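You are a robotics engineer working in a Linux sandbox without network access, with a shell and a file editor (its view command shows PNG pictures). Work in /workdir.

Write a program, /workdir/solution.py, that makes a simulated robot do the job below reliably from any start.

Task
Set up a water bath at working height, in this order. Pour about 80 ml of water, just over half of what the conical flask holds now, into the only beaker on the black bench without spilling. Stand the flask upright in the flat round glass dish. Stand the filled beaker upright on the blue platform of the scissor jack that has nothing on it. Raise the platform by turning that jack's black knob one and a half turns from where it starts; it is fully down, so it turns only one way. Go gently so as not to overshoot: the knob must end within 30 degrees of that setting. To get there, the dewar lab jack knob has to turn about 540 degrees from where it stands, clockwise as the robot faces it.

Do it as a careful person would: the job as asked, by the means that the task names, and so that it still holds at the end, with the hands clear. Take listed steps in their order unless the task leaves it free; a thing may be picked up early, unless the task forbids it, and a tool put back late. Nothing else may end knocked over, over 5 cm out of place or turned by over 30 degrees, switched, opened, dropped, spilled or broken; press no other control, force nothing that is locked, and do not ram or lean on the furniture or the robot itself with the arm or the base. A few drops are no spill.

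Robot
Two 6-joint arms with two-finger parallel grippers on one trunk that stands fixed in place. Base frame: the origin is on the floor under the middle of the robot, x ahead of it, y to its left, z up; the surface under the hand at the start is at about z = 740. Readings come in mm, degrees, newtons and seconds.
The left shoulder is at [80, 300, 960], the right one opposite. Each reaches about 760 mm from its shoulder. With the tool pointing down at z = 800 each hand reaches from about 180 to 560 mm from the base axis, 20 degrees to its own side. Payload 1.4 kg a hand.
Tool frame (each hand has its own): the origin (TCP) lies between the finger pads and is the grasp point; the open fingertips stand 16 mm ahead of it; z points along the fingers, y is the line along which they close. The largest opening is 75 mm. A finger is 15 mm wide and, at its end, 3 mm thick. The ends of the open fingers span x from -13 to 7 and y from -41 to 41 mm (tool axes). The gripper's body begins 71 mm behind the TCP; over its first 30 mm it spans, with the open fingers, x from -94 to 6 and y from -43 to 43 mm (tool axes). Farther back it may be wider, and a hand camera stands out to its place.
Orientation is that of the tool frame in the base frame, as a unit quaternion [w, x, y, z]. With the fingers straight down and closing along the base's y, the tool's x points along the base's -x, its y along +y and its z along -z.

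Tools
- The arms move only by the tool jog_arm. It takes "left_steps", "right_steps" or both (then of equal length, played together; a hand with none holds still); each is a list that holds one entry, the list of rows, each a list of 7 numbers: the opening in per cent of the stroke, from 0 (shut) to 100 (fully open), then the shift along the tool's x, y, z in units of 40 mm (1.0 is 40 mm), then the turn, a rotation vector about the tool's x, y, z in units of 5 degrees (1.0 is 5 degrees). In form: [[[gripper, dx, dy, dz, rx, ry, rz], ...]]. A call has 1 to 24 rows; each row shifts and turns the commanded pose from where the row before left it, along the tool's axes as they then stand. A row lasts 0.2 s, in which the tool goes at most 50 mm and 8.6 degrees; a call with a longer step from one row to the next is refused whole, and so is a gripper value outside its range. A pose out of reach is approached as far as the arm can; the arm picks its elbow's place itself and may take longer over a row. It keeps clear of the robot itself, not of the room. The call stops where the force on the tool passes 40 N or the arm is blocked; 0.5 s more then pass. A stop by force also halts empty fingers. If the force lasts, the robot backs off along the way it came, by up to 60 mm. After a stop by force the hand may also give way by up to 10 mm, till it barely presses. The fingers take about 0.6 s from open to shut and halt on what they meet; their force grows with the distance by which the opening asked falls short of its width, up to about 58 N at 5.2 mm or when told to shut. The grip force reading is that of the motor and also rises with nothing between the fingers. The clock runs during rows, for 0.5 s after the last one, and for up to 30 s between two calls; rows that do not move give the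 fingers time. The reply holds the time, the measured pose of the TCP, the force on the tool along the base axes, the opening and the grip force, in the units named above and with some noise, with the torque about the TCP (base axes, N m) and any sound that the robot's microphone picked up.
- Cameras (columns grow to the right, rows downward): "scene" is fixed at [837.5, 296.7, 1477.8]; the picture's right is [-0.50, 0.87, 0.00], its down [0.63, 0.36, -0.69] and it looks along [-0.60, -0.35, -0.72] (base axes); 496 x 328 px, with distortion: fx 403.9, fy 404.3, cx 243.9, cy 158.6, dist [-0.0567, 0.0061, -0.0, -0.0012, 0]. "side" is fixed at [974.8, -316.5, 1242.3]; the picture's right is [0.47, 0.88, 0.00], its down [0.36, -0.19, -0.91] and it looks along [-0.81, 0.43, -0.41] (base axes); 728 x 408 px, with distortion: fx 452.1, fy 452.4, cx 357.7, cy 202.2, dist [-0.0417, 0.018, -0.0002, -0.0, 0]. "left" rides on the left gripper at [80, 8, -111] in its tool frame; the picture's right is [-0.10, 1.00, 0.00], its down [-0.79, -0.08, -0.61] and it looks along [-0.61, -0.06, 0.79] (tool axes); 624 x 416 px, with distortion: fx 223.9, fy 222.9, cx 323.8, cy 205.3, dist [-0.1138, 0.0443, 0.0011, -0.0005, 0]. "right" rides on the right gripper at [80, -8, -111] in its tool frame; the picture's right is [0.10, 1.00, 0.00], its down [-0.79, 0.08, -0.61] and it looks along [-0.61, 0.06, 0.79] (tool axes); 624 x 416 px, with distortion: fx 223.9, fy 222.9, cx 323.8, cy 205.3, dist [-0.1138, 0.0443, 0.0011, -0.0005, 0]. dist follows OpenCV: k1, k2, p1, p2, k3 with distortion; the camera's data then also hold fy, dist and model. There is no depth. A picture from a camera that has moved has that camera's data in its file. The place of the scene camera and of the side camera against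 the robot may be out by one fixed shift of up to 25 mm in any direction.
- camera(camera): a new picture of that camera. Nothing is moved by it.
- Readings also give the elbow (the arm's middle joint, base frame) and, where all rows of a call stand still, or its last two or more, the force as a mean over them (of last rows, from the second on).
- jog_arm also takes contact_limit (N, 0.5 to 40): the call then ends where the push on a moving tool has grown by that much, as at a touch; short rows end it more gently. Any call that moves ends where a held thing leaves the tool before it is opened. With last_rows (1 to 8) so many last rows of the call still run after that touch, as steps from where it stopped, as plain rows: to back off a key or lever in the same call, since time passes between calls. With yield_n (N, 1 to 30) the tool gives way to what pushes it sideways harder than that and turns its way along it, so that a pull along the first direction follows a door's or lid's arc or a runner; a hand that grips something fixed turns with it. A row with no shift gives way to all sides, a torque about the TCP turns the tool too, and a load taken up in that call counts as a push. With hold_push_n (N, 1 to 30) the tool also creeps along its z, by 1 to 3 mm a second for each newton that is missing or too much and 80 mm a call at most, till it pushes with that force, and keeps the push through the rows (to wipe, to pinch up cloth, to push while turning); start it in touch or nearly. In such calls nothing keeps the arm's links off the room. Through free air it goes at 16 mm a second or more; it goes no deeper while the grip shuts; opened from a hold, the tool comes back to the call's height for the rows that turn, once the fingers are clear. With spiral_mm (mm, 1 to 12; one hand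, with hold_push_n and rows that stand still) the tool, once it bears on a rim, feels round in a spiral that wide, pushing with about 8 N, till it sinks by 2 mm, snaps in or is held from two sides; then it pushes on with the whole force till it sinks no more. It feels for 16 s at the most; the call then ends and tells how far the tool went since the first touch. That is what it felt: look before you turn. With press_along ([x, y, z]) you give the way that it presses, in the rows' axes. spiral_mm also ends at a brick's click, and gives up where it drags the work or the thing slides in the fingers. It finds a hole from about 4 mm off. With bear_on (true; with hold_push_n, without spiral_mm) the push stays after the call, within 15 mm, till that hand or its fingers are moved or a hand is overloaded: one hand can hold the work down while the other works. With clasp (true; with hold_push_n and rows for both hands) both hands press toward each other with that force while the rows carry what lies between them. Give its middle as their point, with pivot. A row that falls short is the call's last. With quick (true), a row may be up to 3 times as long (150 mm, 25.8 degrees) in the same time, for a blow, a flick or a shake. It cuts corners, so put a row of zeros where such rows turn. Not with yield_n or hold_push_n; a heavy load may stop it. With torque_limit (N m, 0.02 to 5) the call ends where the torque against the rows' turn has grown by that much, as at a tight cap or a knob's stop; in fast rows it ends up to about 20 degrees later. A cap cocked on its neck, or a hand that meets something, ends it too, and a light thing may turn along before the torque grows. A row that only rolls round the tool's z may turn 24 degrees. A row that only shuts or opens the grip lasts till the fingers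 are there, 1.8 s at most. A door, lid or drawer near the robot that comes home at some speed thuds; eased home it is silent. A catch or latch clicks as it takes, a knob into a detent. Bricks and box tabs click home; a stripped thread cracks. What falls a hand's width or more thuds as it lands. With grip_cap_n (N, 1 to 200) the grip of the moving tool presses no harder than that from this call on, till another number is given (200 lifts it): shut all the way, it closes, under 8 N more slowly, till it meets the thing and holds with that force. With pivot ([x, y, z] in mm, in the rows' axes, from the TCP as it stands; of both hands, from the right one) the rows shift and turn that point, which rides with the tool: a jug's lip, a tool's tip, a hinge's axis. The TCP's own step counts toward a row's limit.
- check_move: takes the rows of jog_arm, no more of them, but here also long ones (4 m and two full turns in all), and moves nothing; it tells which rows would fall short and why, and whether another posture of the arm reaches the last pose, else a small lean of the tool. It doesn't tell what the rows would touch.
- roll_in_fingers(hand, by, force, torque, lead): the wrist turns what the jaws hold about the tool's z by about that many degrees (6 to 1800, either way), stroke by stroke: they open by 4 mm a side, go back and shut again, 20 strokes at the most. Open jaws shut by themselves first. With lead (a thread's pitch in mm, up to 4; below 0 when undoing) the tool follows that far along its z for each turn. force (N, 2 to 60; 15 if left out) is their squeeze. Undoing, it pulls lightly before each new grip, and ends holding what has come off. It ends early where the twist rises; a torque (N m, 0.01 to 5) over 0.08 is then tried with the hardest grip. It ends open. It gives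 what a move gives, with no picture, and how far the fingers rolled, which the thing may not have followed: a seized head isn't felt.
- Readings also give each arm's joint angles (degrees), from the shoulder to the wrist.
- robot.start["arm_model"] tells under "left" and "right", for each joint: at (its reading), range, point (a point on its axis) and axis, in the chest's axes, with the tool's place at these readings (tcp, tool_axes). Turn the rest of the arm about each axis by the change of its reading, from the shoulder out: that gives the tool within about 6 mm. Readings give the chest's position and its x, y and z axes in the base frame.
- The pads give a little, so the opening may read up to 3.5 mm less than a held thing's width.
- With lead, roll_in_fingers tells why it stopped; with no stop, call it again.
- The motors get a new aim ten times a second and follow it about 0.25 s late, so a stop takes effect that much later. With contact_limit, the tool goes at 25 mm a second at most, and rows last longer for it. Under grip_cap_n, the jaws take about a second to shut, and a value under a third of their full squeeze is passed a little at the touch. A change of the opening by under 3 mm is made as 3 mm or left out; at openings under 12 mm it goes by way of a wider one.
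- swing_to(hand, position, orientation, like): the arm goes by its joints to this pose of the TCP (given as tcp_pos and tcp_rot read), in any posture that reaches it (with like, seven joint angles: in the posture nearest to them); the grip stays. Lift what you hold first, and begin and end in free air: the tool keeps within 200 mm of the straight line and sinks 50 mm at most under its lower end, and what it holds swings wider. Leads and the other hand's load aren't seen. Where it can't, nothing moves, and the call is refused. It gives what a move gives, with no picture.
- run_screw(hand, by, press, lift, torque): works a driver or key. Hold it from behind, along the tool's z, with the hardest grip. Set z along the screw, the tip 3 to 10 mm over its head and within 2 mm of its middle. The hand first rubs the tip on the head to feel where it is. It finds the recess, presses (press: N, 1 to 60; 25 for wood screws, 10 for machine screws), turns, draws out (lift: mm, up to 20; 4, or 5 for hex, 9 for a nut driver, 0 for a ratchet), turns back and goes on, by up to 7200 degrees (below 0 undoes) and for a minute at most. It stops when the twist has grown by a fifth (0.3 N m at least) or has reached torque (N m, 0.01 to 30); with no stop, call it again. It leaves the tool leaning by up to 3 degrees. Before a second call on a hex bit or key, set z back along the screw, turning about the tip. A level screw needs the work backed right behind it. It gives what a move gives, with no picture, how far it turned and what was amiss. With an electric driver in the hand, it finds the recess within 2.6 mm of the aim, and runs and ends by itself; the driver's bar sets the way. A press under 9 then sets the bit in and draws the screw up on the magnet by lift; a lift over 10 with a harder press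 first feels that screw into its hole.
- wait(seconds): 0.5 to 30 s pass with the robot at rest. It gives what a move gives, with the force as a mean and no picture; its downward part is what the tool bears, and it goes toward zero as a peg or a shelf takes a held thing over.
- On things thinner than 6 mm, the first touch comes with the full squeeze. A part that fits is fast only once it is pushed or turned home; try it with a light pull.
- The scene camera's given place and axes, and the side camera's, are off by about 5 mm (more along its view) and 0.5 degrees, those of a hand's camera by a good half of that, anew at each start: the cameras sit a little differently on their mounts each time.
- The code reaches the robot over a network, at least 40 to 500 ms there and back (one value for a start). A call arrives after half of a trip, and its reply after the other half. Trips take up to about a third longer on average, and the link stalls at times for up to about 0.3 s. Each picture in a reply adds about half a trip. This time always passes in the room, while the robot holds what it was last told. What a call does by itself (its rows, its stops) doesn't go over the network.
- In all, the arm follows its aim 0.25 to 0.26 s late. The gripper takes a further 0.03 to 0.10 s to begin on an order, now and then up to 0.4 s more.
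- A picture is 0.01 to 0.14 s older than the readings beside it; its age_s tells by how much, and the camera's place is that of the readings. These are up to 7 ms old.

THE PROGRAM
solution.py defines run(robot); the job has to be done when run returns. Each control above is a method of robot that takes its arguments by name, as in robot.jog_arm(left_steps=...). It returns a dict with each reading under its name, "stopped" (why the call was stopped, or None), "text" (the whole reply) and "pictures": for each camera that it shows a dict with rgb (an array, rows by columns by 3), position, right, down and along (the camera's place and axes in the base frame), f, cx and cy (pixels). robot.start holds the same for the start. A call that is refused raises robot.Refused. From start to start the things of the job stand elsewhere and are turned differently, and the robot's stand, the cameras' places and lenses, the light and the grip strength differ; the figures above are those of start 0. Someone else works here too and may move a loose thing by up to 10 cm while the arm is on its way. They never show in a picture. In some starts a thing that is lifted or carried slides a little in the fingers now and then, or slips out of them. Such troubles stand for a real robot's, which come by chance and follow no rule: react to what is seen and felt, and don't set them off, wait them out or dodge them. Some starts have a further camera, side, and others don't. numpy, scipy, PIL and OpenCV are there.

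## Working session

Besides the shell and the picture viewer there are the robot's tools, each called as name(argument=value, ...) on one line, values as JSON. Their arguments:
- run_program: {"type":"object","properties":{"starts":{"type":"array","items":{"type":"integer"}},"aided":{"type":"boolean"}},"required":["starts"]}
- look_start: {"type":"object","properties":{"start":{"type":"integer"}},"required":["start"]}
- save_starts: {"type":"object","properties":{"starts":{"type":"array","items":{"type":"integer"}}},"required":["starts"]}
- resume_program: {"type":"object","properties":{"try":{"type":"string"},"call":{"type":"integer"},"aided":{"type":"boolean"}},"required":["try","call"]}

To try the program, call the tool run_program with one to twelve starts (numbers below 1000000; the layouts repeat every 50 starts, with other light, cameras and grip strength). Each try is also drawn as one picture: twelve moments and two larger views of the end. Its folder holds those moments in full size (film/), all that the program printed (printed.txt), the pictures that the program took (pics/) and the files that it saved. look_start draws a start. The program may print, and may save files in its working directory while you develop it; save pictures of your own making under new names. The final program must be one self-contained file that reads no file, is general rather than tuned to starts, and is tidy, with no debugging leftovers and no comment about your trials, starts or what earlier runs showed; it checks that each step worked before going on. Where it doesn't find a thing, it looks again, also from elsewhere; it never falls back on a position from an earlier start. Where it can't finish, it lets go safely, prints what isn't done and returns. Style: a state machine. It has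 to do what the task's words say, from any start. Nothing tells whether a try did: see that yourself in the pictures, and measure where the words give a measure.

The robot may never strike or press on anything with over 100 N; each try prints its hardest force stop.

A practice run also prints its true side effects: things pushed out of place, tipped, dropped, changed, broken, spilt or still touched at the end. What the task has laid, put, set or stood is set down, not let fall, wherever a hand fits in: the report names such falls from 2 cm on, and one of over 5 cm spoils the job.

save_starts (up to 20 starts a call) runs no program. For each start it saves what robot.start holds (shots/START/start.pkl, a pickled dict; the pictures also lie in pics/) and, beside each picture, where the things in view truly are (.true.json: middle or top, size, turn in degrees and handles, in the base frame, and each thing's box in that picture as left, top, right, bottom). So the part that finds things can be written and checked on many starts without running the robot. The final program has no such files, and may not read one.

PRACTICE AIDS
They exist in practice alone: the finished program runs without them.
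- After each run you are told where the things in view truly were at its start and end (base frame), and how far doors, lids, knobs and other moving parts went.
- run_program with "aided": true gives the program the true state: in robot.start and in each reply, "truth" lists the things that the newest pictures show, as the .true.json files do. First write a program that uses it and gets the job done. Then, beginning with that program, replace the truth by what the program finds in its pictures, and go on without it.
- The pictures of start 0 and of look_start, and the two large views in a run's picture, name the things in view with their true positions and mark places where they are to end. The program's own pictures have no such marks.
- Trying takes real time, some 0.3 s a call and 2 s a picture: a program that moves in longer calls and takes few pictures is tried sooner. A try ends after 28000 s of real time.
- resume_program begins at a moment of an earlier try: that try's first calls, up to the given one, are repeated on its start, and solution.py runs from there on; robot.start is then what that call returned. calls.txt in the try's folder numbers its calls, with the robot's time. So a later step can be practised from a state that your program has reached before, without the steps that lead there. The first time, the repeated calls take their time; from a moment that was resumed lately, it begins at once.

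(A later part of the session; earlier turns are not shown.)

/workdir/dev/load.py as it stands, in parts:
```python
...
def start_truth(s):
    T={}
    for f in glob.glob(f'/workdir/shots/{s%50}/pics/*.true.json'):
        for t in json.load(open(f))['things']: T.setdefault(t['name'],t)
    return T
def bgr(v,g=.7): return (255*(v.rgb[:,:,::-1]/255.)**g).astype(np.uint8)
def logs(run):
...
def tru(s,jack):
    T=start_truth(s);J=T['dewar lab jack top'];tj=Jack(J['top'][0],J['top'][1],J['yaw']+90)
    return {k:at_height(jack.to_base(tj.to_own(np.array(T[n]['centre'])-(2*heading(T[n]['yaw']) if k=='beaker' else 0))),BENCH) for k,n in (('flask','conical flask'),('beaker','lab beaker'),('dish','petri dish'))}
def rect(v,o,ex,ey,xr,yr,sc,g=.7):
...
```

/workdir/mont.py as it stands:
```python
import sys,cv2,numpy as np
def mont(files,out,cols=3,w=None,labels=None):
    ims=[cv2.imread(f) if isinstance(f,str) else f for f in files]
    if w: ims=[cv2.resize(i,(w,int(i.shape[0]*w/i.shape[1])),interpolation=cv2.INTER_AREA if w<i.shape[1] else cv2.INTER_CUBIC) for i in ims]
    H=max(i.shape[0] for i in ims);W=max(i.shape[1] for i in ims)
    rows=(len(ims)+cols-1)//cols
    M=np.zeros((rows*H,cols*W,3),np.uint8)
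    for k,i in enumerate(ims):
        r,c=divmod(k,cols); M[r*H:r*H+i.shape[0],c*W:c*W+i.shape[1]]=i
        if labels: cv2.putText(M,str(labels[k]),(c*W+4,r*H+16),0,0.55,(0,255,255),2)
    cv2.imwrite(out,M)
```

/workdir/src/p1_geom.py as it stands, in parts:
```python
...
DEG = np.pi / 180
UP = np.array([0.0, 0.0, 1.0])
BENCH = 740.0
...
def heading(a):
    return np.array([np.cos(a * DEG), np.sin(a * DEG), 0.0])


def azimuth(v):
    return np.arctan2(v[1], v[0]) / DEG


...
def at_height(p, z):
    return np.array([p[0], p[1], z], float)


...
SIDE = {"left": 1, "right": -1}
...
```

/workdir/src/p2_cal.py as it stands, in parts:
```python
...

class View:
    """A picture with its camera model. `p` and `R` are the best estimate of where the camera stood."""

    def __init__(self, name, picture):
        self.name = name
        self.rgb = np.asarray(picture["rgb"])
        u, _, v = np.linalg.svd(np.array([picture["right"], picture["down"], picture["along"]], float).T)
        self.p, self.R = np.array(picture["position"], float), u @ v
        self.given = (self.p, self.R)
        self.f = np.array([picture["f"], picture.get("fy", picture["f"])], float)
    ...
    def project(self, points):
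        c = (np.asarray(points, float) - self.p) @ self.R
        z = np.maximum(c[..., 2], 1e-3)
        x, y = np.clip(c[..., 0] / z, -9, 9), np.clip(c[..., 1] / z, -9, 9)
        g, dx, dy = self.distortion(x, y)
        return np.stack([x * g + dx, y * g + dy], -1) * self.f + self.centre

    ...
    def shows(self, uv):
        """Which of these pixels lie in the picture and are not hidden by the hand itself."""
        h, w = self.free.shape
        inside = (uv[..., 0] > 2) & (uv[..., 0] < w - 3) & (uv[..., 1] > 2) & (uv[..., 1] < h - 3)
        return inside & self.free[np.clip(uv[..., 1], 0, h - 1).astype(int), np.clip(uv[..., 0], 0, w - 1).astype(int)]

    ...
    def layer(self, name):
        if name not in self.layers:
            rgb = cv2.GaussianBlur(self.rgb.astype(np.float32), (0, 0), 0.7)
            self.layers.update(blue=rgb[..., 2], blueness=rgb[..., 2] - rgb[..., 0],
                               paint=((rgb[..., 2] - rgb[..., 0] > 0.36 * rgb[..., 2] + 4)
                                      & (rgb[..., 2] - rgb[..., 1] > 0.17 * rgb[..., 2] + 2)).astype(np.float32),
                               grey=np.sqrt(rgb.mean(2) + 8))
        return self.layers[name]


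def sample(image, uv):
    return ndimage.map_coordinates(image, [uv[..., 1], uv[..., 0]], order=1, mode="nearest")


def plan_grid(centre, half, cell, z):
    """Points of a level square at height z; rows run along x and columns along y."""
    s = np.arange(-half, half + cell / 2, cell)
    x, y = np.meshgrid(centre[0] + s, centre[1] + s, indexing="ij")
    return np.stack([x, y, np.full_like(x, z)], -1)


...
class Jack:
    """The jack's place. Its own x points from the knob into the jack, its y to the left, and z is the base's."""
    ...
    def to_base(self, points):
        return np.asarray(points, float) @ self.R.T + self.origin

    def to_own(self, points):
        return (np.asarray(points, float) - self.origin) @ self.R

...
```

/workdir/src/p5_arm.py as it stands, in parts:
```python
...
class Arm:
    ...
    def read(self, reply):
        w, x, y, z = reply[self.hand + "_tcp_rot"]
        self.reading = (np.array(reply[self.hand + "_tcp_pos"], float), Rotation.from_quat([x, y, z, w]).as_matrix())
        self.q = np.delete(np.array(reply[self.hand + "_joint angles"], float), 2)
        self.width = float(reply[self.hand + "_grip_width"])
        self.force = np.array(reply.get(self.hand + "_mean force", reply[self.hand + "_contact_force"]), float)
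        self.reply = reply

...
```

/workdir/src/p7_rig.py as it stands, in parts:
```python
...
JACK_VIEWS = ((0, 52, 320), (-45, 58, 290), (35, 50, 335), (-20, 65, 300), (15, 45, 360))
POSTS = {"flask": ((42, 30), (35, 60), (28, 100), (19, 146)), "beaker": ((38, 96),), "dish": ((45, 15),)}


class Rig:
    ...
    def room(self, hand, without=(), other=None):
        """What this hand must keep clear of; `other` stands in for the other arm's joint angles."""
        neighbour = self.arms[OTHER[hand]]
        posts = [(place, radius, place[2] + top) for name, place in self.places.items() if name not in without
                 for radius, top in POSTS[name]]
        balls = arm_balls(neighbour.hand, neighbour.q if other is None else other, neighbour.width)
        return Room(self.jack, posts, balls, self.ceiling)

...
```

View /workdir/v/a.png

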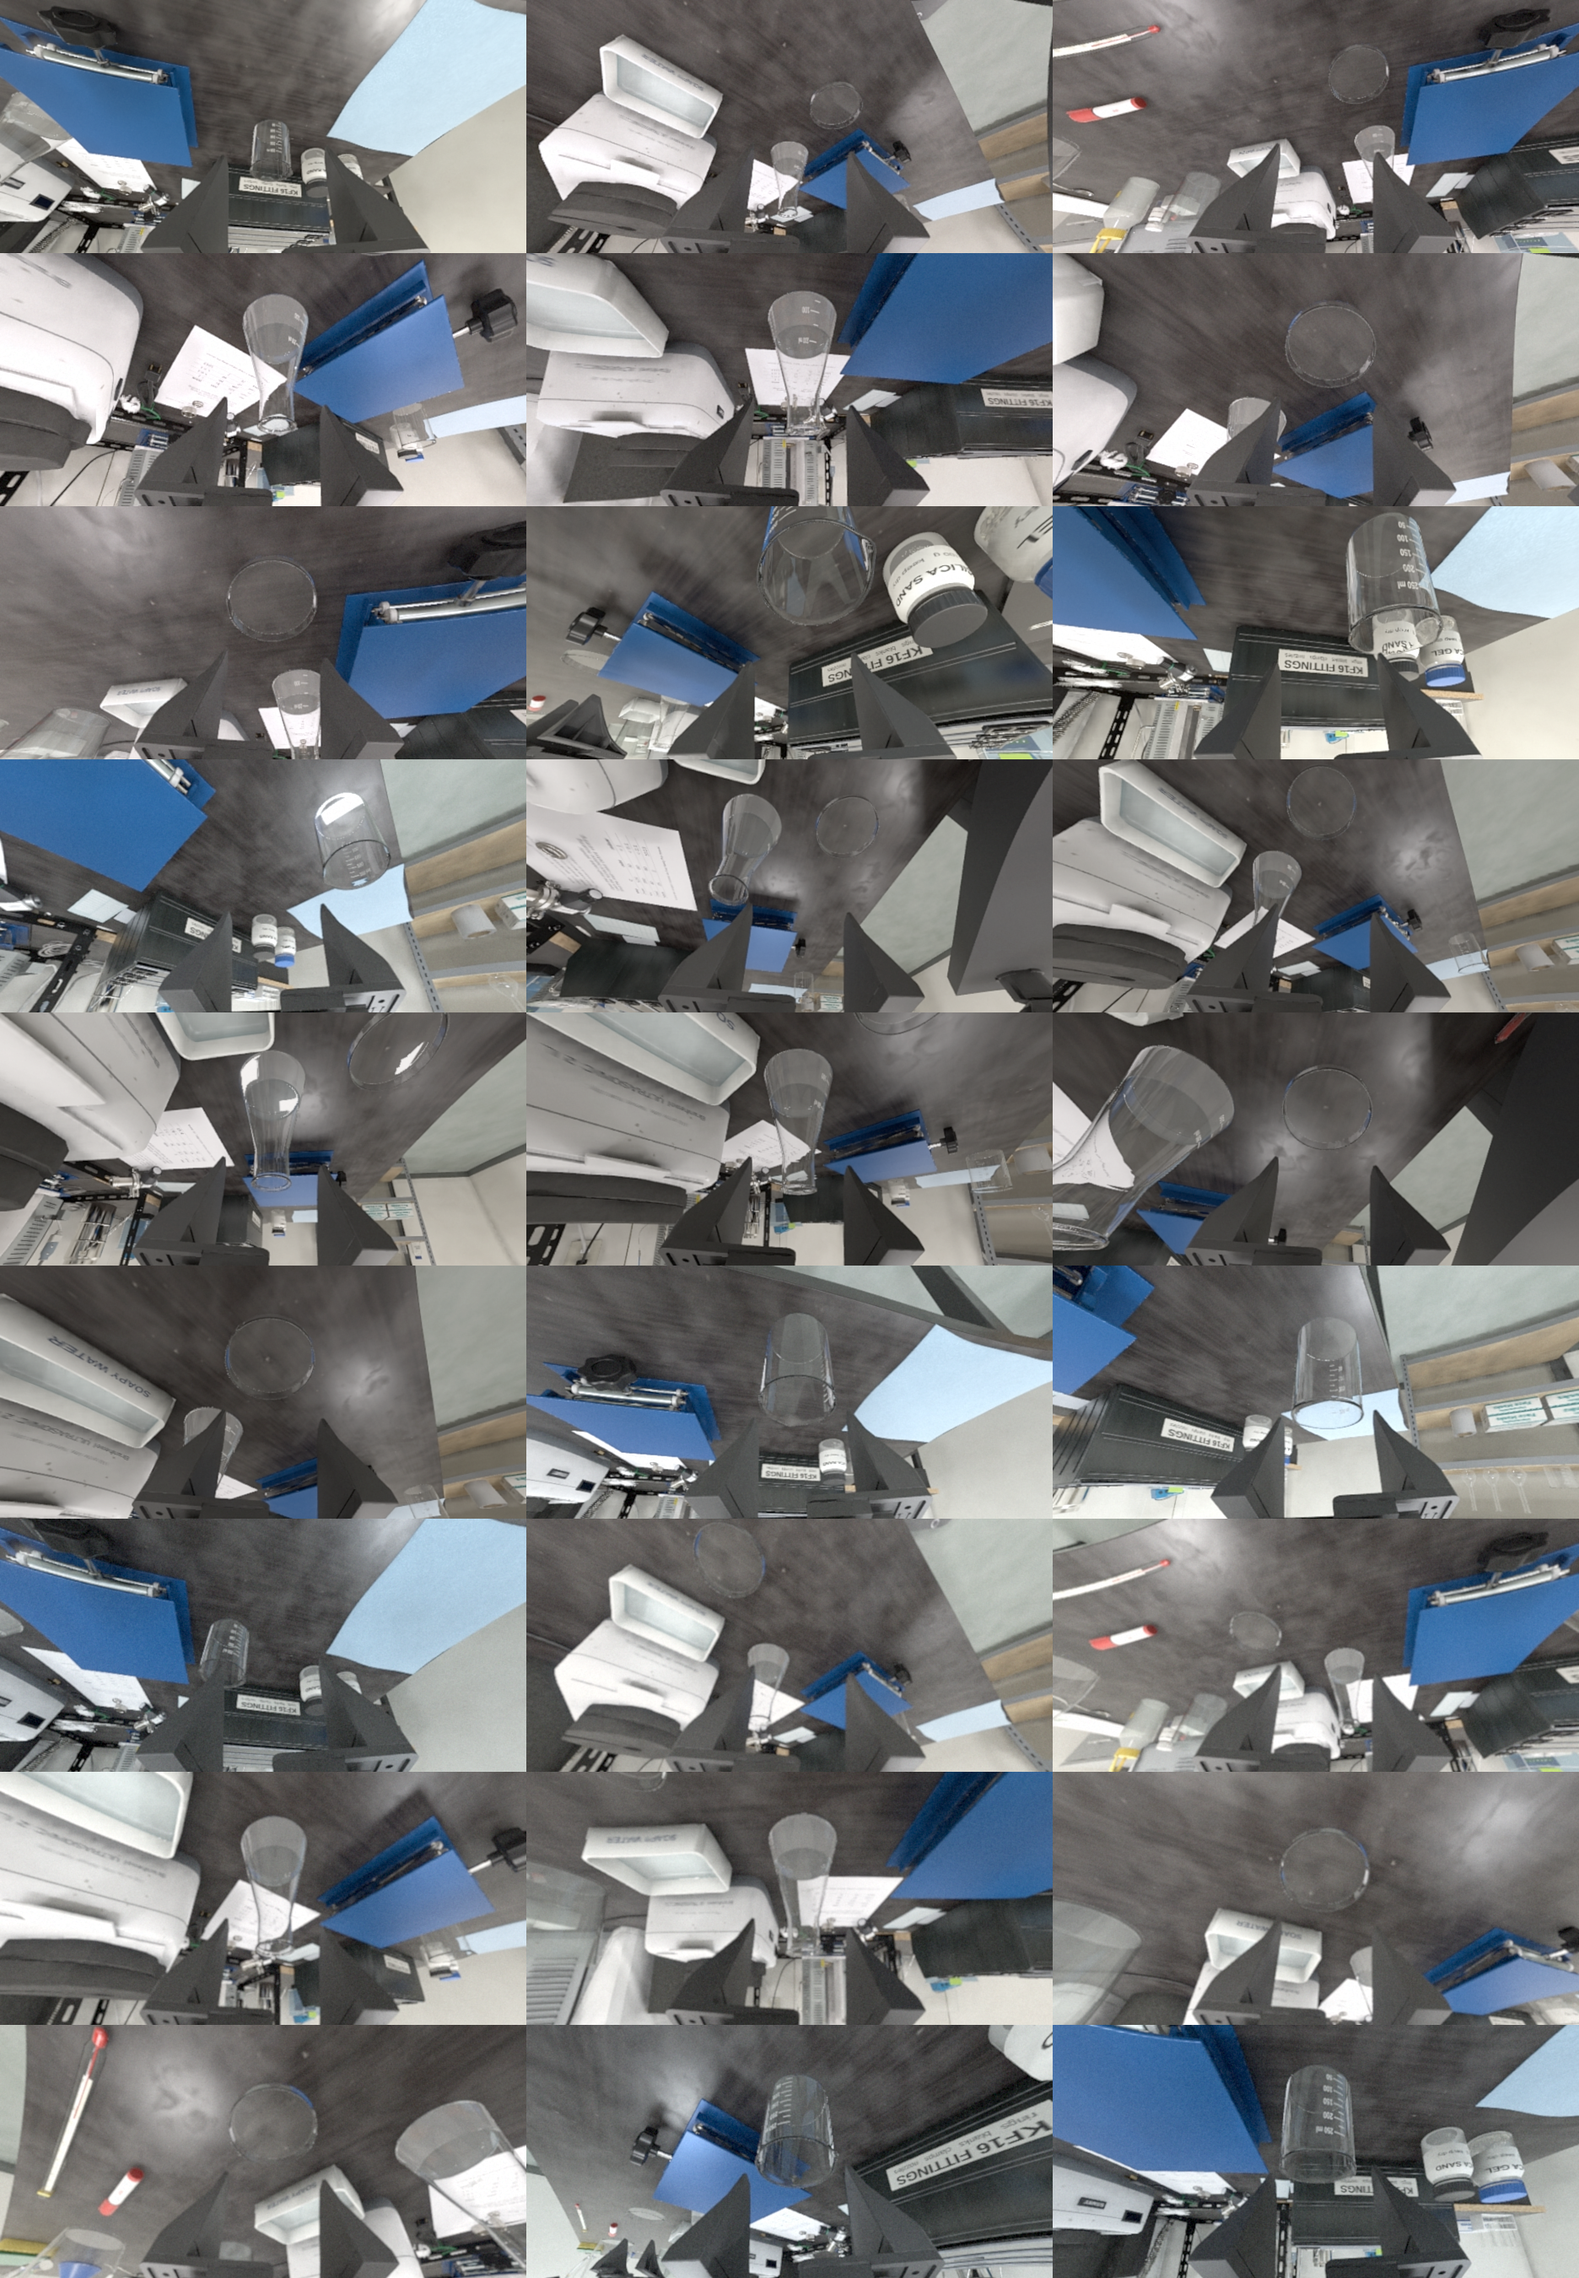

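```bash
cd /workdir
cat > src/p3_glass.py <<'E'


# ---------------------------------------------------------------- glassware

class Glass:
    """A round glass thing: its rings (radius, height) and the straight runs of its wall (r0, z0, r1, z1)."""

    def __init__(self, name, rings, walls, posts):
        self.name, self.posts = name, posts
        self.radius, self.height = posts[0][0], posts[-1][1]
        points, tangents = [], []
        for r, z in rings:
            a = np.linspace(0, 2 * np.pi, int(0.8 * r), endpoint=False)
            points.append(np.c_[r * np.cos(a), r * np.sin(a), z + 0 * a])
            tangents.append(np.c_[-np.sin(a), np.cos(a), 0 * a])
        self.ring_points, self.ring_tangents = np.vstack(points), np.vstack(tangents)
        self.wall = np.array([(r0 + (r1 - r0) * t, z0 + (z1 - z0) * t, (r1 - r0) / (z1 - z0), side)
                              for r0, z0, r1, z1 in walls for t in np.linspace(0, 1, int((z1 - z0) / 7))
                              for side in (1, -1)]).reshape(-1, 4).T

    def outline(self, eyes):
        """Points and directions of its visible lines, in its own axes, for each of these eye points."""
        r, z, slope, side = self.wall
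        cosine = (r + slope * (eyes[:, 2:] - z)) / np.hypot(eyes[:, :1], eyes[:, 1:2])
        a = np.arctan2(eyes[:, 1:2], eyes[:, :1]) + side * np.arccos(np.clip(cosine, -1, 1))
        points = np.stack([r * np.cos(a), r * np.sin(a), z + 0 * a], -1)
        tangents = np.stack([slope * np.cos(a), slope * np.sin(a), 1 + 0 * a], -1)
        return tuple(np.concatenate([np.broadcast_to(rings, (len(eyes), *rings.shape)), walls], 1)
                     for rings, walls in ((self.ring_points, points), (self.ring_tangents, tangents)))

    def match(self, views, places, blur, axes=np.eye(3)):
        """How well the pictures show the thing with its foot at each of these places: about 0 (not at all) to 1."""
        total, count = np.zeros(len(places)), np.zeros(len(places))
        for view in views:
            points, tangents = self.outline((view.p - places) @ axes)
            points = points @ axes.T + places[:, None]
            uv = view.project(points)
            along = view.project(points + tangents @ axes.T) - uv
            along = (along[..., 0] + 1j * along[..., 1] + 1e-9) ** 2
            shown = view.shows(uv)
            grain = view.grain(blur)
            total += (shown * (sample(grain.real, uv) * along.real + sample(grain.imag, uv) * along.imag) / abs(along)).sum(1)
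            count += shown.sum(1)
        return total / np.maximum(count, 0.6 * points.shape[1] * np.sqrt(len(views)))

    def refine(self, views, place):
        for half, cell in ((4.0, 1.0), (1.0, 0.25)):
            places = plan_grid(place, half, cell, place[2]).reshape(-1, 3)
            score = self.match(views, places, 0.8)
            place = places[score.argmax()]
        return place, float(score.max())

    def search(self, views, places):
        """The best of these places for the thing, refined: (place, match)."""
        score = np.concatenate([self.match(views, part, 1.6) for part in np.array_split(places, len(places) // 2000 + 1)])
        found = []
        for _ in range(3):
            peak = places[score.argmax()]
            found.append(self.refine(views, peak))
            score[np.linalg.norm(places - peak, axis=1) < 9] = -1
        return max(found, key=lambda f: f[1])


FLASK = Glass("flask", ((41.8, 0.5), (16.8, 144)), ((41, 4, 16.5, 106), (16, 112, 16, 140)),
              ((42, 30), (35, 60), (28, 100), (19, 146)))
BEAKER = Glass("beaker", ((34.5, 0.5), (34.8, 94.5)), ((34.6, 4, 34.6, 91),), ((38, 96),))
DISH = Glass("dish", ((43.5, 0.7), (43.5, 13.5)), (), ((45, 15),))
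E
python3 - <<'E'
s=open('/workdir/src/p2_cal.py').read()
s=s.replace('''        return self.layers[name]

''','''        return self.layers[name]

    def grain(self, blur):
        """Per pixel, the doubled direction of the lines there as a complex number, of size 1 where they are distinct."""
        if blur not in self.layers:
            grey = self.layer("grey")
            slope = cv2.Scharr(grey, -1, 1, 0) + 1j * cv2.Scharr(grey, -1, 0, 1)
            lines, energy = ndimage.gaussian_filter(-slope ** 2, blur), ndimage.gaussian_filter(abs(slope) ** 2, blur)
            self.layers[blur] = lines / (energy + FLOOR * np.percentile(energy[self.free], 25) + 1e-3)
        return self.layers[blur]

''',1)
s=s.replace('class View:','FLOOR=6\nclass View:')
open('/workdir/src/p2_cal.py','w').write(s)
s=open('/workdir/src/p7_rig.py').read()
s=s.replace('''POSTS = {"flask": ((42, 30), (35, 60), (28, 100), (19, 146)), "beaker": ((38, 96),), "dish": ((45, 15),)}
''','')
s=s.replace('''for name, place in self.places.items() if name not in without
                 for radius, top in POSTS[name]]''','''for thing, place in self.places.items() if thing not in without
                 for radius, top in thing.posts]''')
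open('/workdir/src/p7_rig.py','w').write(s)
E
cat >> dev/load.py <<'E'
GL={'flask':FLASK,'beaker':BEAKER,'dish':DISH}
def tru_at(D,l):
    T=start_truth(D['start']);J=T['dewar lab jack top'];tj=Jack(J['top'][0],J['top'][1],J['yaw']+90);o=tru(D['start'],D['jack'])
    for r in D['q']:
        if r['t']>l['t']: break
        for t in r['truth'] or []:
            for k,n in (('flask','conical flask'),('beaker','lab beaker'),('dish','petri dish')):
                if t['name']==n: o[k]=D['jack'].to_base(tj.to_own(np.array(t['centre'])-(2*heading(t['yaw']) if k=='beaker' else 0)))-UP*{'flask':72.4,'beaker':47.4,'dish':7}[k]
    return o
def draw(v,g,p,axes=np.eye(3),im=None,col=(0,255,0),sc=1):
    im=cv2.resize(bgr(v),None,fx=sc,fy=sc,interpolation=cv2.INTER_CUBIC) if im is None else im
    P,_=g.outline(((v.p-p)@axes)[None])
    for u in v.project(P[0]@axes.T+p): cv2.circle(im,tuple(((u+.5)*sc).astype(int).tolist()),1 if sc>1 else 0,col,-1)
    return im
E
cat > dev/t15.py <<'E'
exec(open('/workdir/dev/load.py').read())
FLOOR=float(sys.argv[1])
for s in (0,4,15,27,9,20,33,47):
    D=logs(f'010_start{s}');j=D['jack'];T=tru(s,j);out=[]
    for k,g in GL.items():
        h='left' if k=='beaker' else 'right'
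        V=[l['v'] for l in D['views'] if l['tag']=='survey' and l['v'].name==h]
        P=j.to_base(plan_grid((-50,280*SIDE[h]),210,4,BENCH).reshape(-1,3));P=P[j.to_own(P)[:,0]>-230]
        if k=='dish': P=P[np.linalg.norm(P-T['flask'],axis=1)>80]
        t=time.time();p,sc=g.search(V,P);t=time.time()-t
        p2,sc2=g.search(V,P[np.linalg.norm(P-T[k],axis=1)>25])
        o='%s %.2f/%.2f %s'%(k[0],sc,sc2,(p-T[k])[:2].round(1))
        for l in D['views']:
            if l['tag']==k:
                tt=at_height(tru_at(D,l)[k],BENCH);P=plan_grid(tt+[1,1.3,0],120,3,BENCH).reshape(-1,3)
                if k=='dish': P=P[np.linalg.norm(P-T['flask'],axis=1)>80]
                p,sc=g.search([l['v']],P);p2,sc2=g.search([l['v']],P[np.linalg.norm(P-tt,axis=1)>25]);o+=' | %.2f/%.2f %s'%(sc,sc2,(p-tt)[:2].round(1))
        print(s,o)
print(t)
E
python3 dev/t15.py 6
```

```text
0 f 0.61/0.31 [3.  1.5] | 0.65/0.53 [ 2.2 -1.2] | 0.67/0.66 [2.8 1.1]
0 b 0.66/0.44 [-0.2 -3.8] | 0.67/0.39 [ 2.2 -2.4] | 0.76/0.43 [ 1.5 -2.2]
0 d 0.55/0.43 [1.8 0.8] | 0.68/0.20 [0.8 1.6] | 0.67/0.20 [ 0.8 -0.2]
4 f 0.66/0.32 [1.2 0.8] | 0.71/0.57 [4.5 1.3] | 0.70/0.70 [51.8  2.1]
4 b 0.66/0.37 [-1.1 -2.7] | 0.65/0.28 [-1.  -3.7] | 0.63/0.31 [ 1.2 -3.2]
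4 d 0.60/0.45 [3.5 0.7] | 0.66/0.22 [-0.5  0.1] | 0.48/0.20 [-1.  -2.2]
15 f 0.71/0.37 [0.2 0.3] | 0.64/0.49 [1.2 0.3] | 0.64/0.53 [ 5.  -2.2]
15 b 0.69/0.44 [-1.2  2.5] | 0.66/0.31 [-1.2  1.6] | 0.72/0.42 [1.8 5.1]
15 d 0.67/0.49 [ 3.3 -0.1] | 0.69/0.36 [-0.5  0.8] | 0.67/0.28 [ 2.2 -3.9]
27 f 0.68/0.42 [ 4.5 -0.2] | 0.63/0.50 [4.5 1.6] | 0.68/0.57 [ 1.2 -1.9]
27 b 0.61/0.43 [ 1.1 -2.8] | 0.65/0.31 [ 2.5 -4.9] | 0.67/0.40 [ 5.2 -0.9]
27 d 0.82/0.52 [1.4 0.7] | 0.73/0.55 [-0.8  0.3] | 0.32/0.32 [  75.8 -119.5]
9 f 0.66/0.37 [2.2 2.6] | 0.73/0.57 [4.2 2.6] | 0.70/0.70 [52.2  0.8]
9 b 0.67/0.42 [3.1 3.7] | 0.67/0.39 [4.2 4.1] | 0.77/0.45 [5.2 5.3]
9 d 0.55/0.43 [0.3 1.5] | 0.64/0.37 [ 1.  -0.2] | 0.54/0.45 [ 0.2 -2.2]
20 f 0.67/0.31 [1.5 1. ] | 0.70/0.54 [2.  0.3] | 0.66/0.59 [ 1.5 -0.9]
20 b 0.66/0.42 [2.8 4.1] | 0.68/0.46 [4.2 5.3] | 0.72/0.47 [6.  5.6]
20 d 0.47/0.47 [ 146.7 -106.5] | 0.54/0.34 [ 1.  -0.9] | 0.52/0.26 [ 1.8 -4.9]
33 f 0.61/0.36 [1.5 1.3] | 0.69/0.49 [3.8 2.3] | 0.62/0.59 [4.2 0.1]
33 b 0.67/0.40 [-0.8 -2.7] | 0.57/0.39 [-0.2 -4.7] | 0.68/0.31 [ 0.  -4.4]
33 d 0.45/0.43 [2.  1.8] | 0.48/0.41 [ 3.2 -2.4] | 0.50/0.27 [ 3.  -2.7]
47 f 0.64/0.35 [ 3.  -0.5] | 0.66/0.56 [ 3.  -1.2] | 0.68/0.68 [54.5  2.3]
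47 b 0.68/0.44 [ 4.6 -2.7] | 0.60/0.36 [ 6.2 -1.9] | 0.71/0.38 [ 7.  -0.7]
47 d 0.65/0.44 [-0.3 -0.5] | 0.66/0.20 [ 3.2 -1.4] | 0.63/0.29 [ 4.8 -1.9]
0.17267489433288574
```

```bash
cd /workdir; sed -i "s/-(2\*heading(t\['yaw'\])/+(2*heading(t['yaw'])/; s/-(2\*heading(T\[n\]\['yaw'\])/+(2*heading(T[n]['yaw'])/" dev/load.py dev/devlib.py; cat > dev/t16.py <<'E'
exec(open('/workdir/dev/load.py').read())
ims=[]
for s,k,i in ((4,'flask',0),(4,'flask',1),(9,'flask',1),(15,'flask',1),(9,'beaker',0),(20,'beaker',1),(47,'beaker',1),(4,'beaker',1),(33,'dish',0),(20,'dish',1),(27,'dish',1),(47,'dish',1)):
    D=logs(f'010_start{s}');l=[l for l in D['views'] if l['tag']==k][i];v=l['v'];p=at_height(tru_at(D,l)[k],BENCH)
    im=draw(v,GL[k],p,sc=4);c=v.project(p+GL[k].height*.45*UP)*4;hh=400 if k=='flask' else 300 if k=='beaker' else 230
    ims.append(cv2.getRectSubPix(im,(480,2*hh),tuple(c)))
cv2.imwrite('v/a.png',np.vstack([np.hstack(ims[i:i+4]) for i in (0,4,8)]))
E
python3 dev/t16.py
```

```text
(no output)
```

View /workdir/v/a.png

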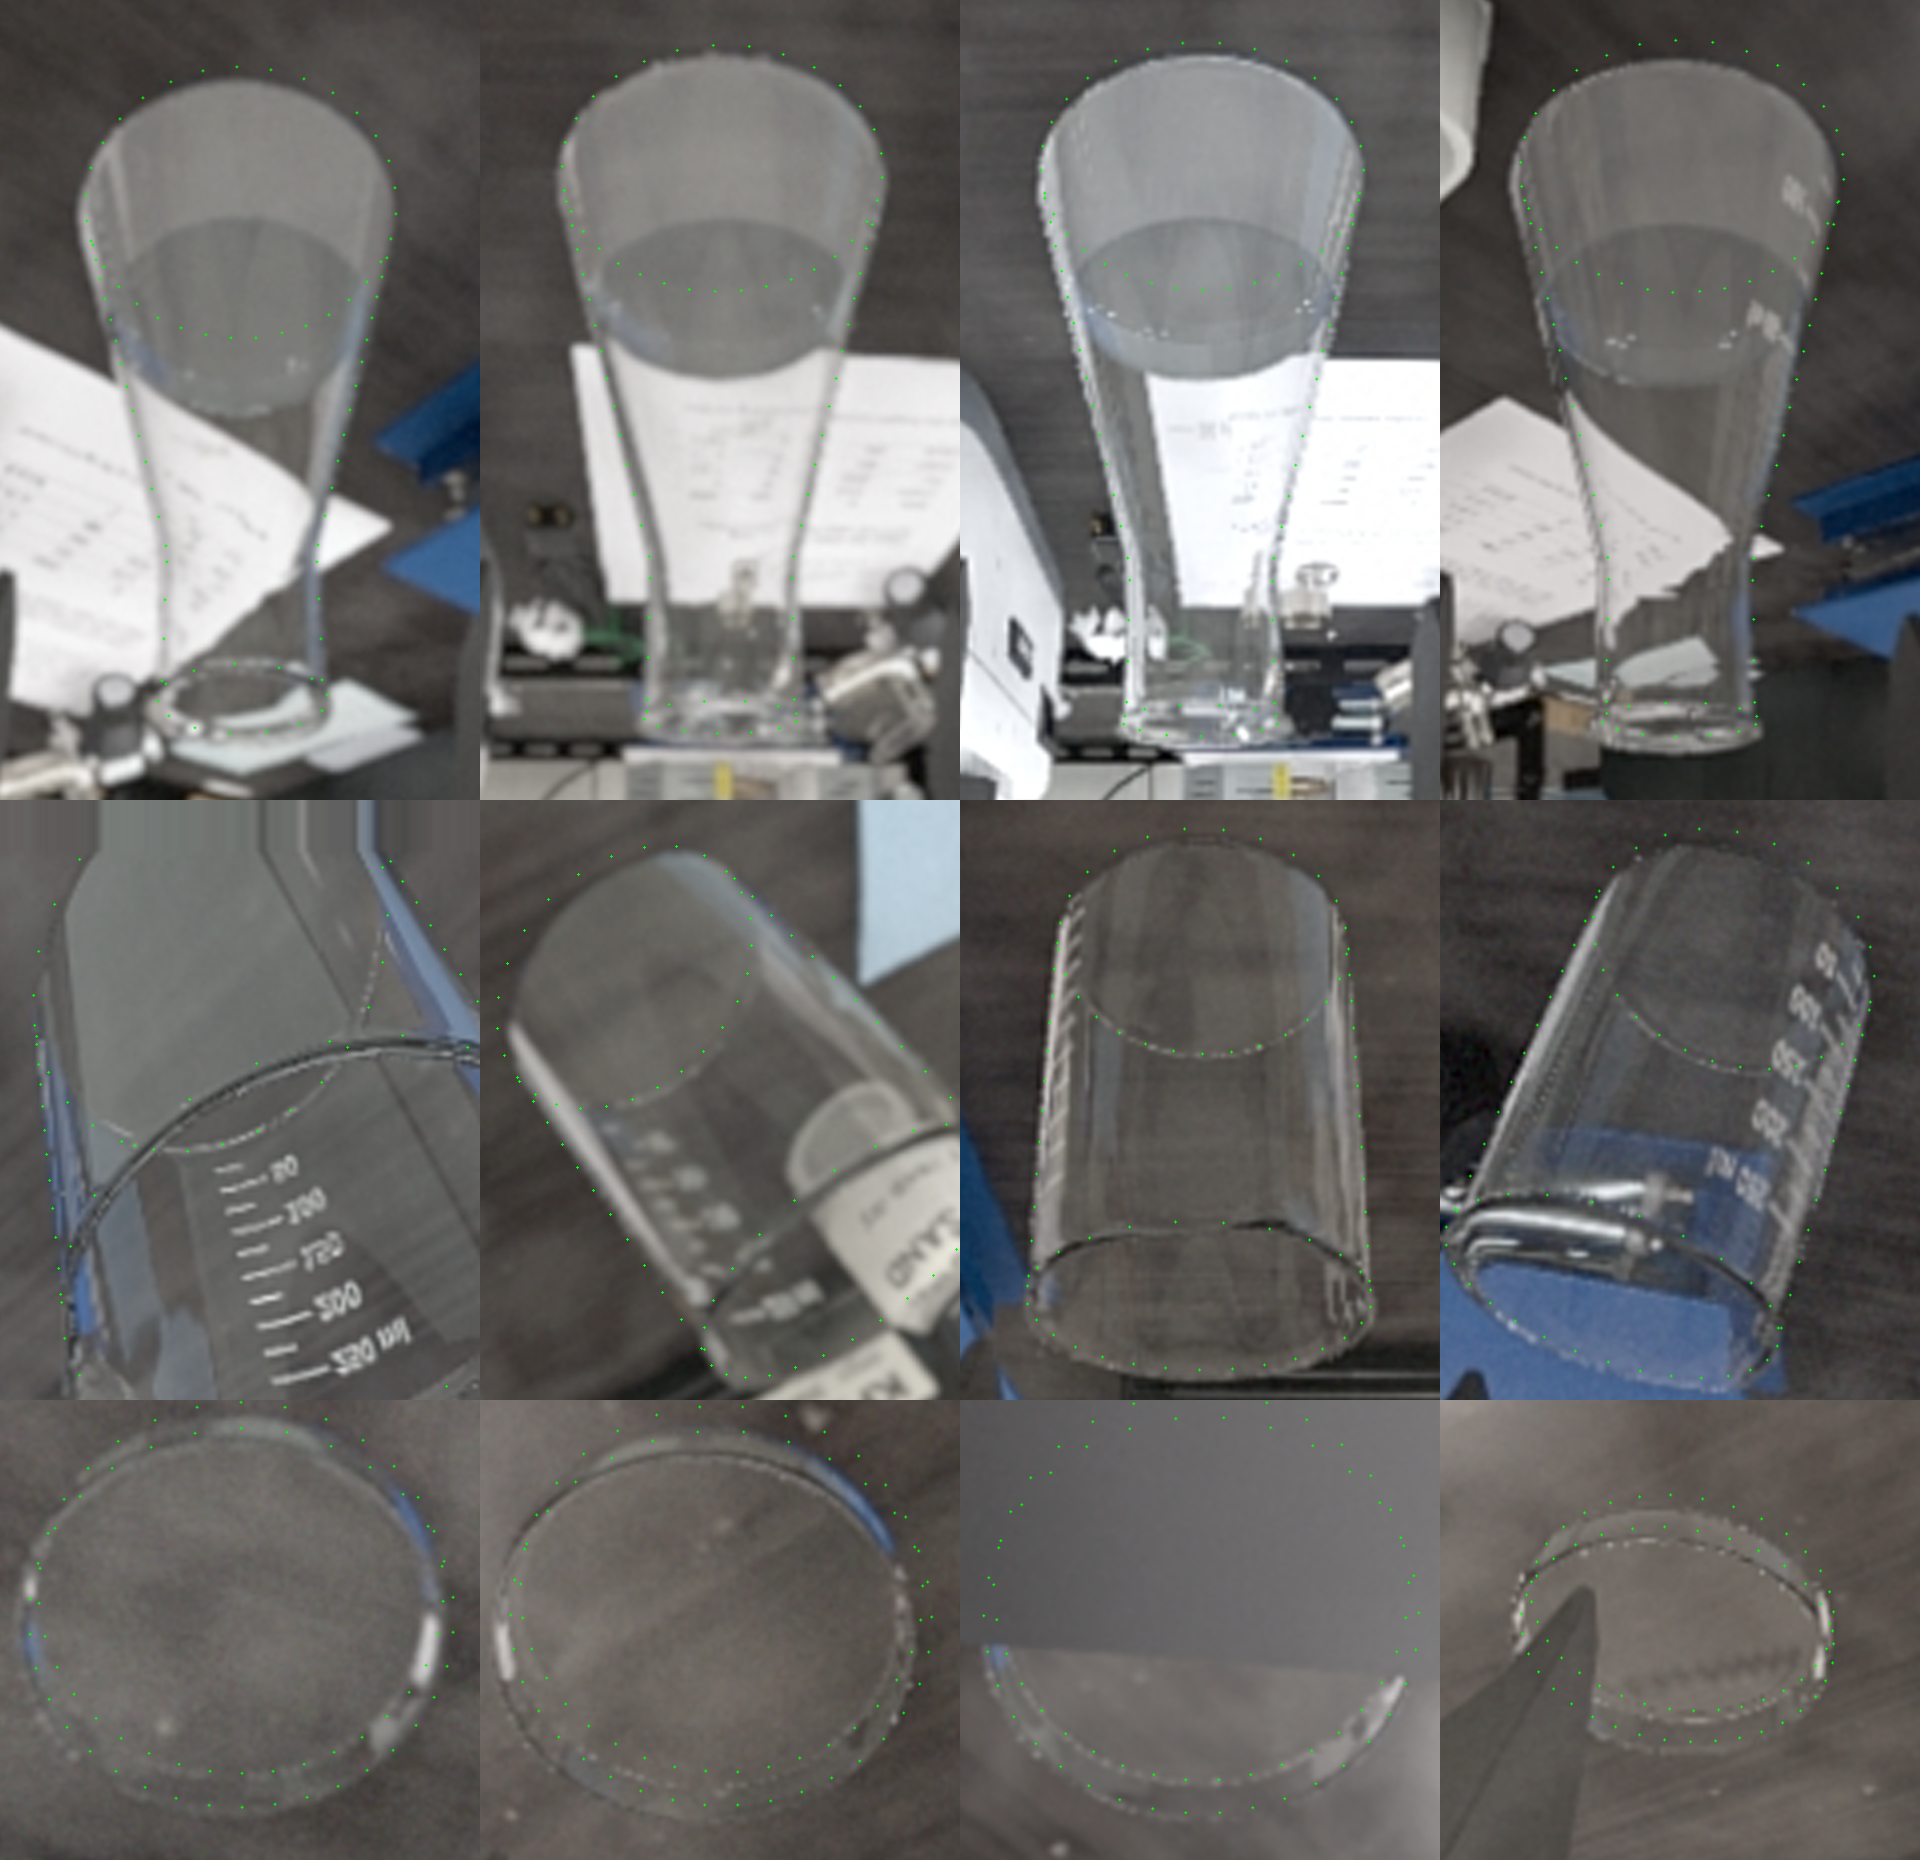

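```bash
cd /workdir; cat > dev/t17.py <<'E'
exec(open('/workdir/dev/load.py').read())
from scipy.optimize import minimize
DS={s:logs(f'010_start{s}') for s in (0,4,15,27,9,20,33,47)}
def fit3(g,V,p):
    for half,cell in ((6,1.5),(1.5,.4)):
        P=np.concatenate([plan_grid(p,half,cell,p[2]+dz).reshape(-1,3) for dz in np.arange(-half,half+.01,cell)]);sc=g.match(V,P,.8);p=P[sc.argmax()]
    return p,sc.max()
for k,g in GL.items():
    E=[]
    for s,D in DS.items():
        T=tru(s,D['jack'])[k];h='left' if k=='beaker' else 'right'
        V=[l['v'] for l in D['views'] if l['v'].name==h and l['tag']!='cal' and np.linalg.norm(tru_at(D,l)[k]-T)<3]
        p,sc=fit3(g,V,T);E.append(D['jack'].to_own(p)-D['jack'].to_own(T));print(k,s,len(V),E[-1],round(sc,2))
    print(np.mean(E,0),np.std(E,0))
for f in glob.glob('shots/*/pics/*.true.json')[:400]:
    for t in json.load(open(f))['things']:
        if t['name'] in ('dewar lab jack','dewar lab jack platform') and 'size' in t: print(t);break
    else: continue
    break
E
python3 dev/t17.py
```

```text
flask 0 6 [0.49 0.51 1.9 ] 0.67
flask 4 6 [1.59 0.52 1.6 ] 0.66
flask 15 6 [0.78 0.36 2.  ] 0.66
flask 27 6 [2.12 1.14 0.5 ] 0.67
flask 9 6 [ 2.38 -1.43  0.8 ] 0.63
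flask 20 6 [ 0.53 -0.98  1.6 ] 0.6
flask 33 6 [3.5  0.07 0.1 ] 0.58
flask 47 6 [ 0.89 -0.61  2.3 ] 0.66
[ 1.54 -0.05  1.35] [1.   0.81 0.74]
beaker 0 2 [-0.71  0.49  0.5 ] 0.66
beaker 4 4 [2.   0.12 1.2 ] 0.63
beaker 15 4 [1.06 0.64 2.  ] 0.64
beaker 27 4 [-1.34  0.35  3.9 ] 0.63
beaker 9 2 [ 3.48 -1.44 -5.2 ] 0.69
beaker 20 4 [1.96 1.26 1.6 ] 0.68
beaker 33 4 [ 1.19 -0.71 -0.7 ] 0.64
beaker 47 4 [1.6  0.08 1.2 ] 0.66
[1.16 0.1  0.56] [1.45 0.78 2.5 ]
dish 0 6 [-0.69 -0.71  3.5 ] 0.63
dish 4 6 [-0.7  -0.31  1.3 ] 0.56
dish 15 6 [1.83 1.   0.8 ] 0.62
dish 27 6 [0.28 0.42 0.8 ] 0.59
dish 9 6 [ 0.09 -1.    3.5 ] 0.56
dish 20 6 [ 1.62 -0.65  0.5 ] 0.44
dish 33 6 [ 1.98 -2.22  1.9 ] 0.42
dish 47 5 [ 0.49 -1.01  3.  ] 0.67
[ 0.61 -0.56  1.91] [1.01 0.91 1.18]
{'name': 'dewar lab jack', 'centre': [530.0, -50.0, 748.0], 'size': [198.0, 185.0, 17.0], 'yaw': -90.0, 'tilt': 0, 'foot_top_z': [740.0, 757.0], 'box': [207, 358, 387, 400]}
```

```bash
cd /workdir; cat > dev/t18.py <<'E'
exec(open('/workdir/dev/load.py').read())
DS={s:logs(f'010_start{s}') for s in (0,4,15,27,9,20,33,47)}
def ev(v,P,Tn,blur=.6):
    uv=v.project(P);al=v.project(P+Tn)-uv;al=(al[...,0]+1j*al[...,1])**2;g=v.grain(blur)
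    return v.shows(uv)*(sample(g.real,uv)*al.real+sample(g.imag,uv)*al.imag)/abs(al)
ims=[]
for k,g in GL.items():
    O=[]
    for s,D in DS.items():
        for l in D['views']:
            if l['tag']==k:
                p=at_height(tru_at(D,l)[k],BENCH)
                if (s,k)==(27,'dish') or (s,k)==(9,'beaker'): continue
                O.append((l['v'],g.refine([l['v']],p)[0]*0+p))
    rr=np.arange(10,50,.25);zz=np.arange(-6,150,.25)[::-1];Rr,Zz=np.meshgrid(rr,zz)
    for part in ('near','far','side'):
        M=0
        for v,p in O:
            a0=azimuth(v.p-p)
            for a in {'near':np.arange(-70,71,14),'far':np.arange(110,251,14),'side':(-1,1)}[part]:
                if part=='side':
                    e=v.p-p;sl=np.where((Zz<108)&(k=='flask'),-.24,0);A=a0*DEG+a*np.arccos(np.clip((Rr+sl*(e[2]-Zz))/np.hypot(*e[:2]),-1,1))
                    P=np.stack([Rr*np.cos(A),Rr*np.sin(A),Zz],-1);Tn=np.stack([sl*np.cos(A),sl*np.sin(A),1+0*A],-1);M=M+ev(v,P+p,Tn)/2
                else: M=M+ev(v,p+Rr[...,None]*heading(a0+a)+Zz[...,None]*UP,heading(a0+a+90))/11
        M/=len(O)
        if part=='side': print(k,[(z,float(rr[M[np.argmin(abs(zz-z))].argmax()]),round(float(M[np.argmin(abs(zz-z))].max()),2)) for z in (5,10,20,40,60,80,90,100,110,120,135)])
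        else:
            mx=(M==ndimage.maximum_filter(M,21))&(M>.4);print(k,part,[(float(Rr[i]),float(Zz[i]),round(float(M[i]),2)) for i in zip(*np.nonzero(mx))])
E
python3 dev/t18.py
```

```text
flask near [(15.0, 142.5, 0.48), (10.0, 139.0, 0.55), (30.25, 38.25, 0.69), (41.75, 5.25, 0.93)]
flask far [(18.5, 146.75, 0.67), (42.0, 146.5, 0.41), (10.0, 144.25, 0.49), (28.5, 143.5, 0.49), (25.0, 46.0, 0.67)]
flask [(5, 41.5, 0.92), (10, 40.25, 0.92), (20, 38.25, 0.91), (40, 33.25, 0.91), (60, 27.75, 0.82), (80, 22.5, 0.93), (90, 18.75, 0.9), (100, 16.5, 0.89), (110, 15.0, 0.91), (120, 15.75, 0.72), (135, 16.25, 0.78)]
beaker near [(35.25, 96.25, 0.62), (35.0, 6.5, 0.67)]
beaker far [(33.0, 97.5, 0.67)]
beaker [(5, 33.25, 0.74), (10, 34.0, 0.7), (20, 32.75, 0.76), (40, 34.5, 0.76), (60, 32.25, 0.81), (80, 34.75, 0.77), (90, 33.25, 0.46), (100, 27.5, 0.33), (110, 44.25, -0.02), (120, 43.75, 0.02), (135, 14.5, -0.07)]
dish near [(42.25, 8.5, 0.66)]
dish far [(41.75, 18.0, 0.48), (46.25, 11.5, 0.46)]
dish [(5, 44.5, 0.52), (10, 42.5, 0.51), (20, 41.5, 0.58), (40, 40.25, 0.43), (60, 49.0, -0.03), (80, 34.75, -0.01), (90, 37.0, 0.02), (100, 37.0, 0.02), (110, 48.75, 0.05), (120, 46.75, 0.03), (135, 31.75, 0.0)]
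```

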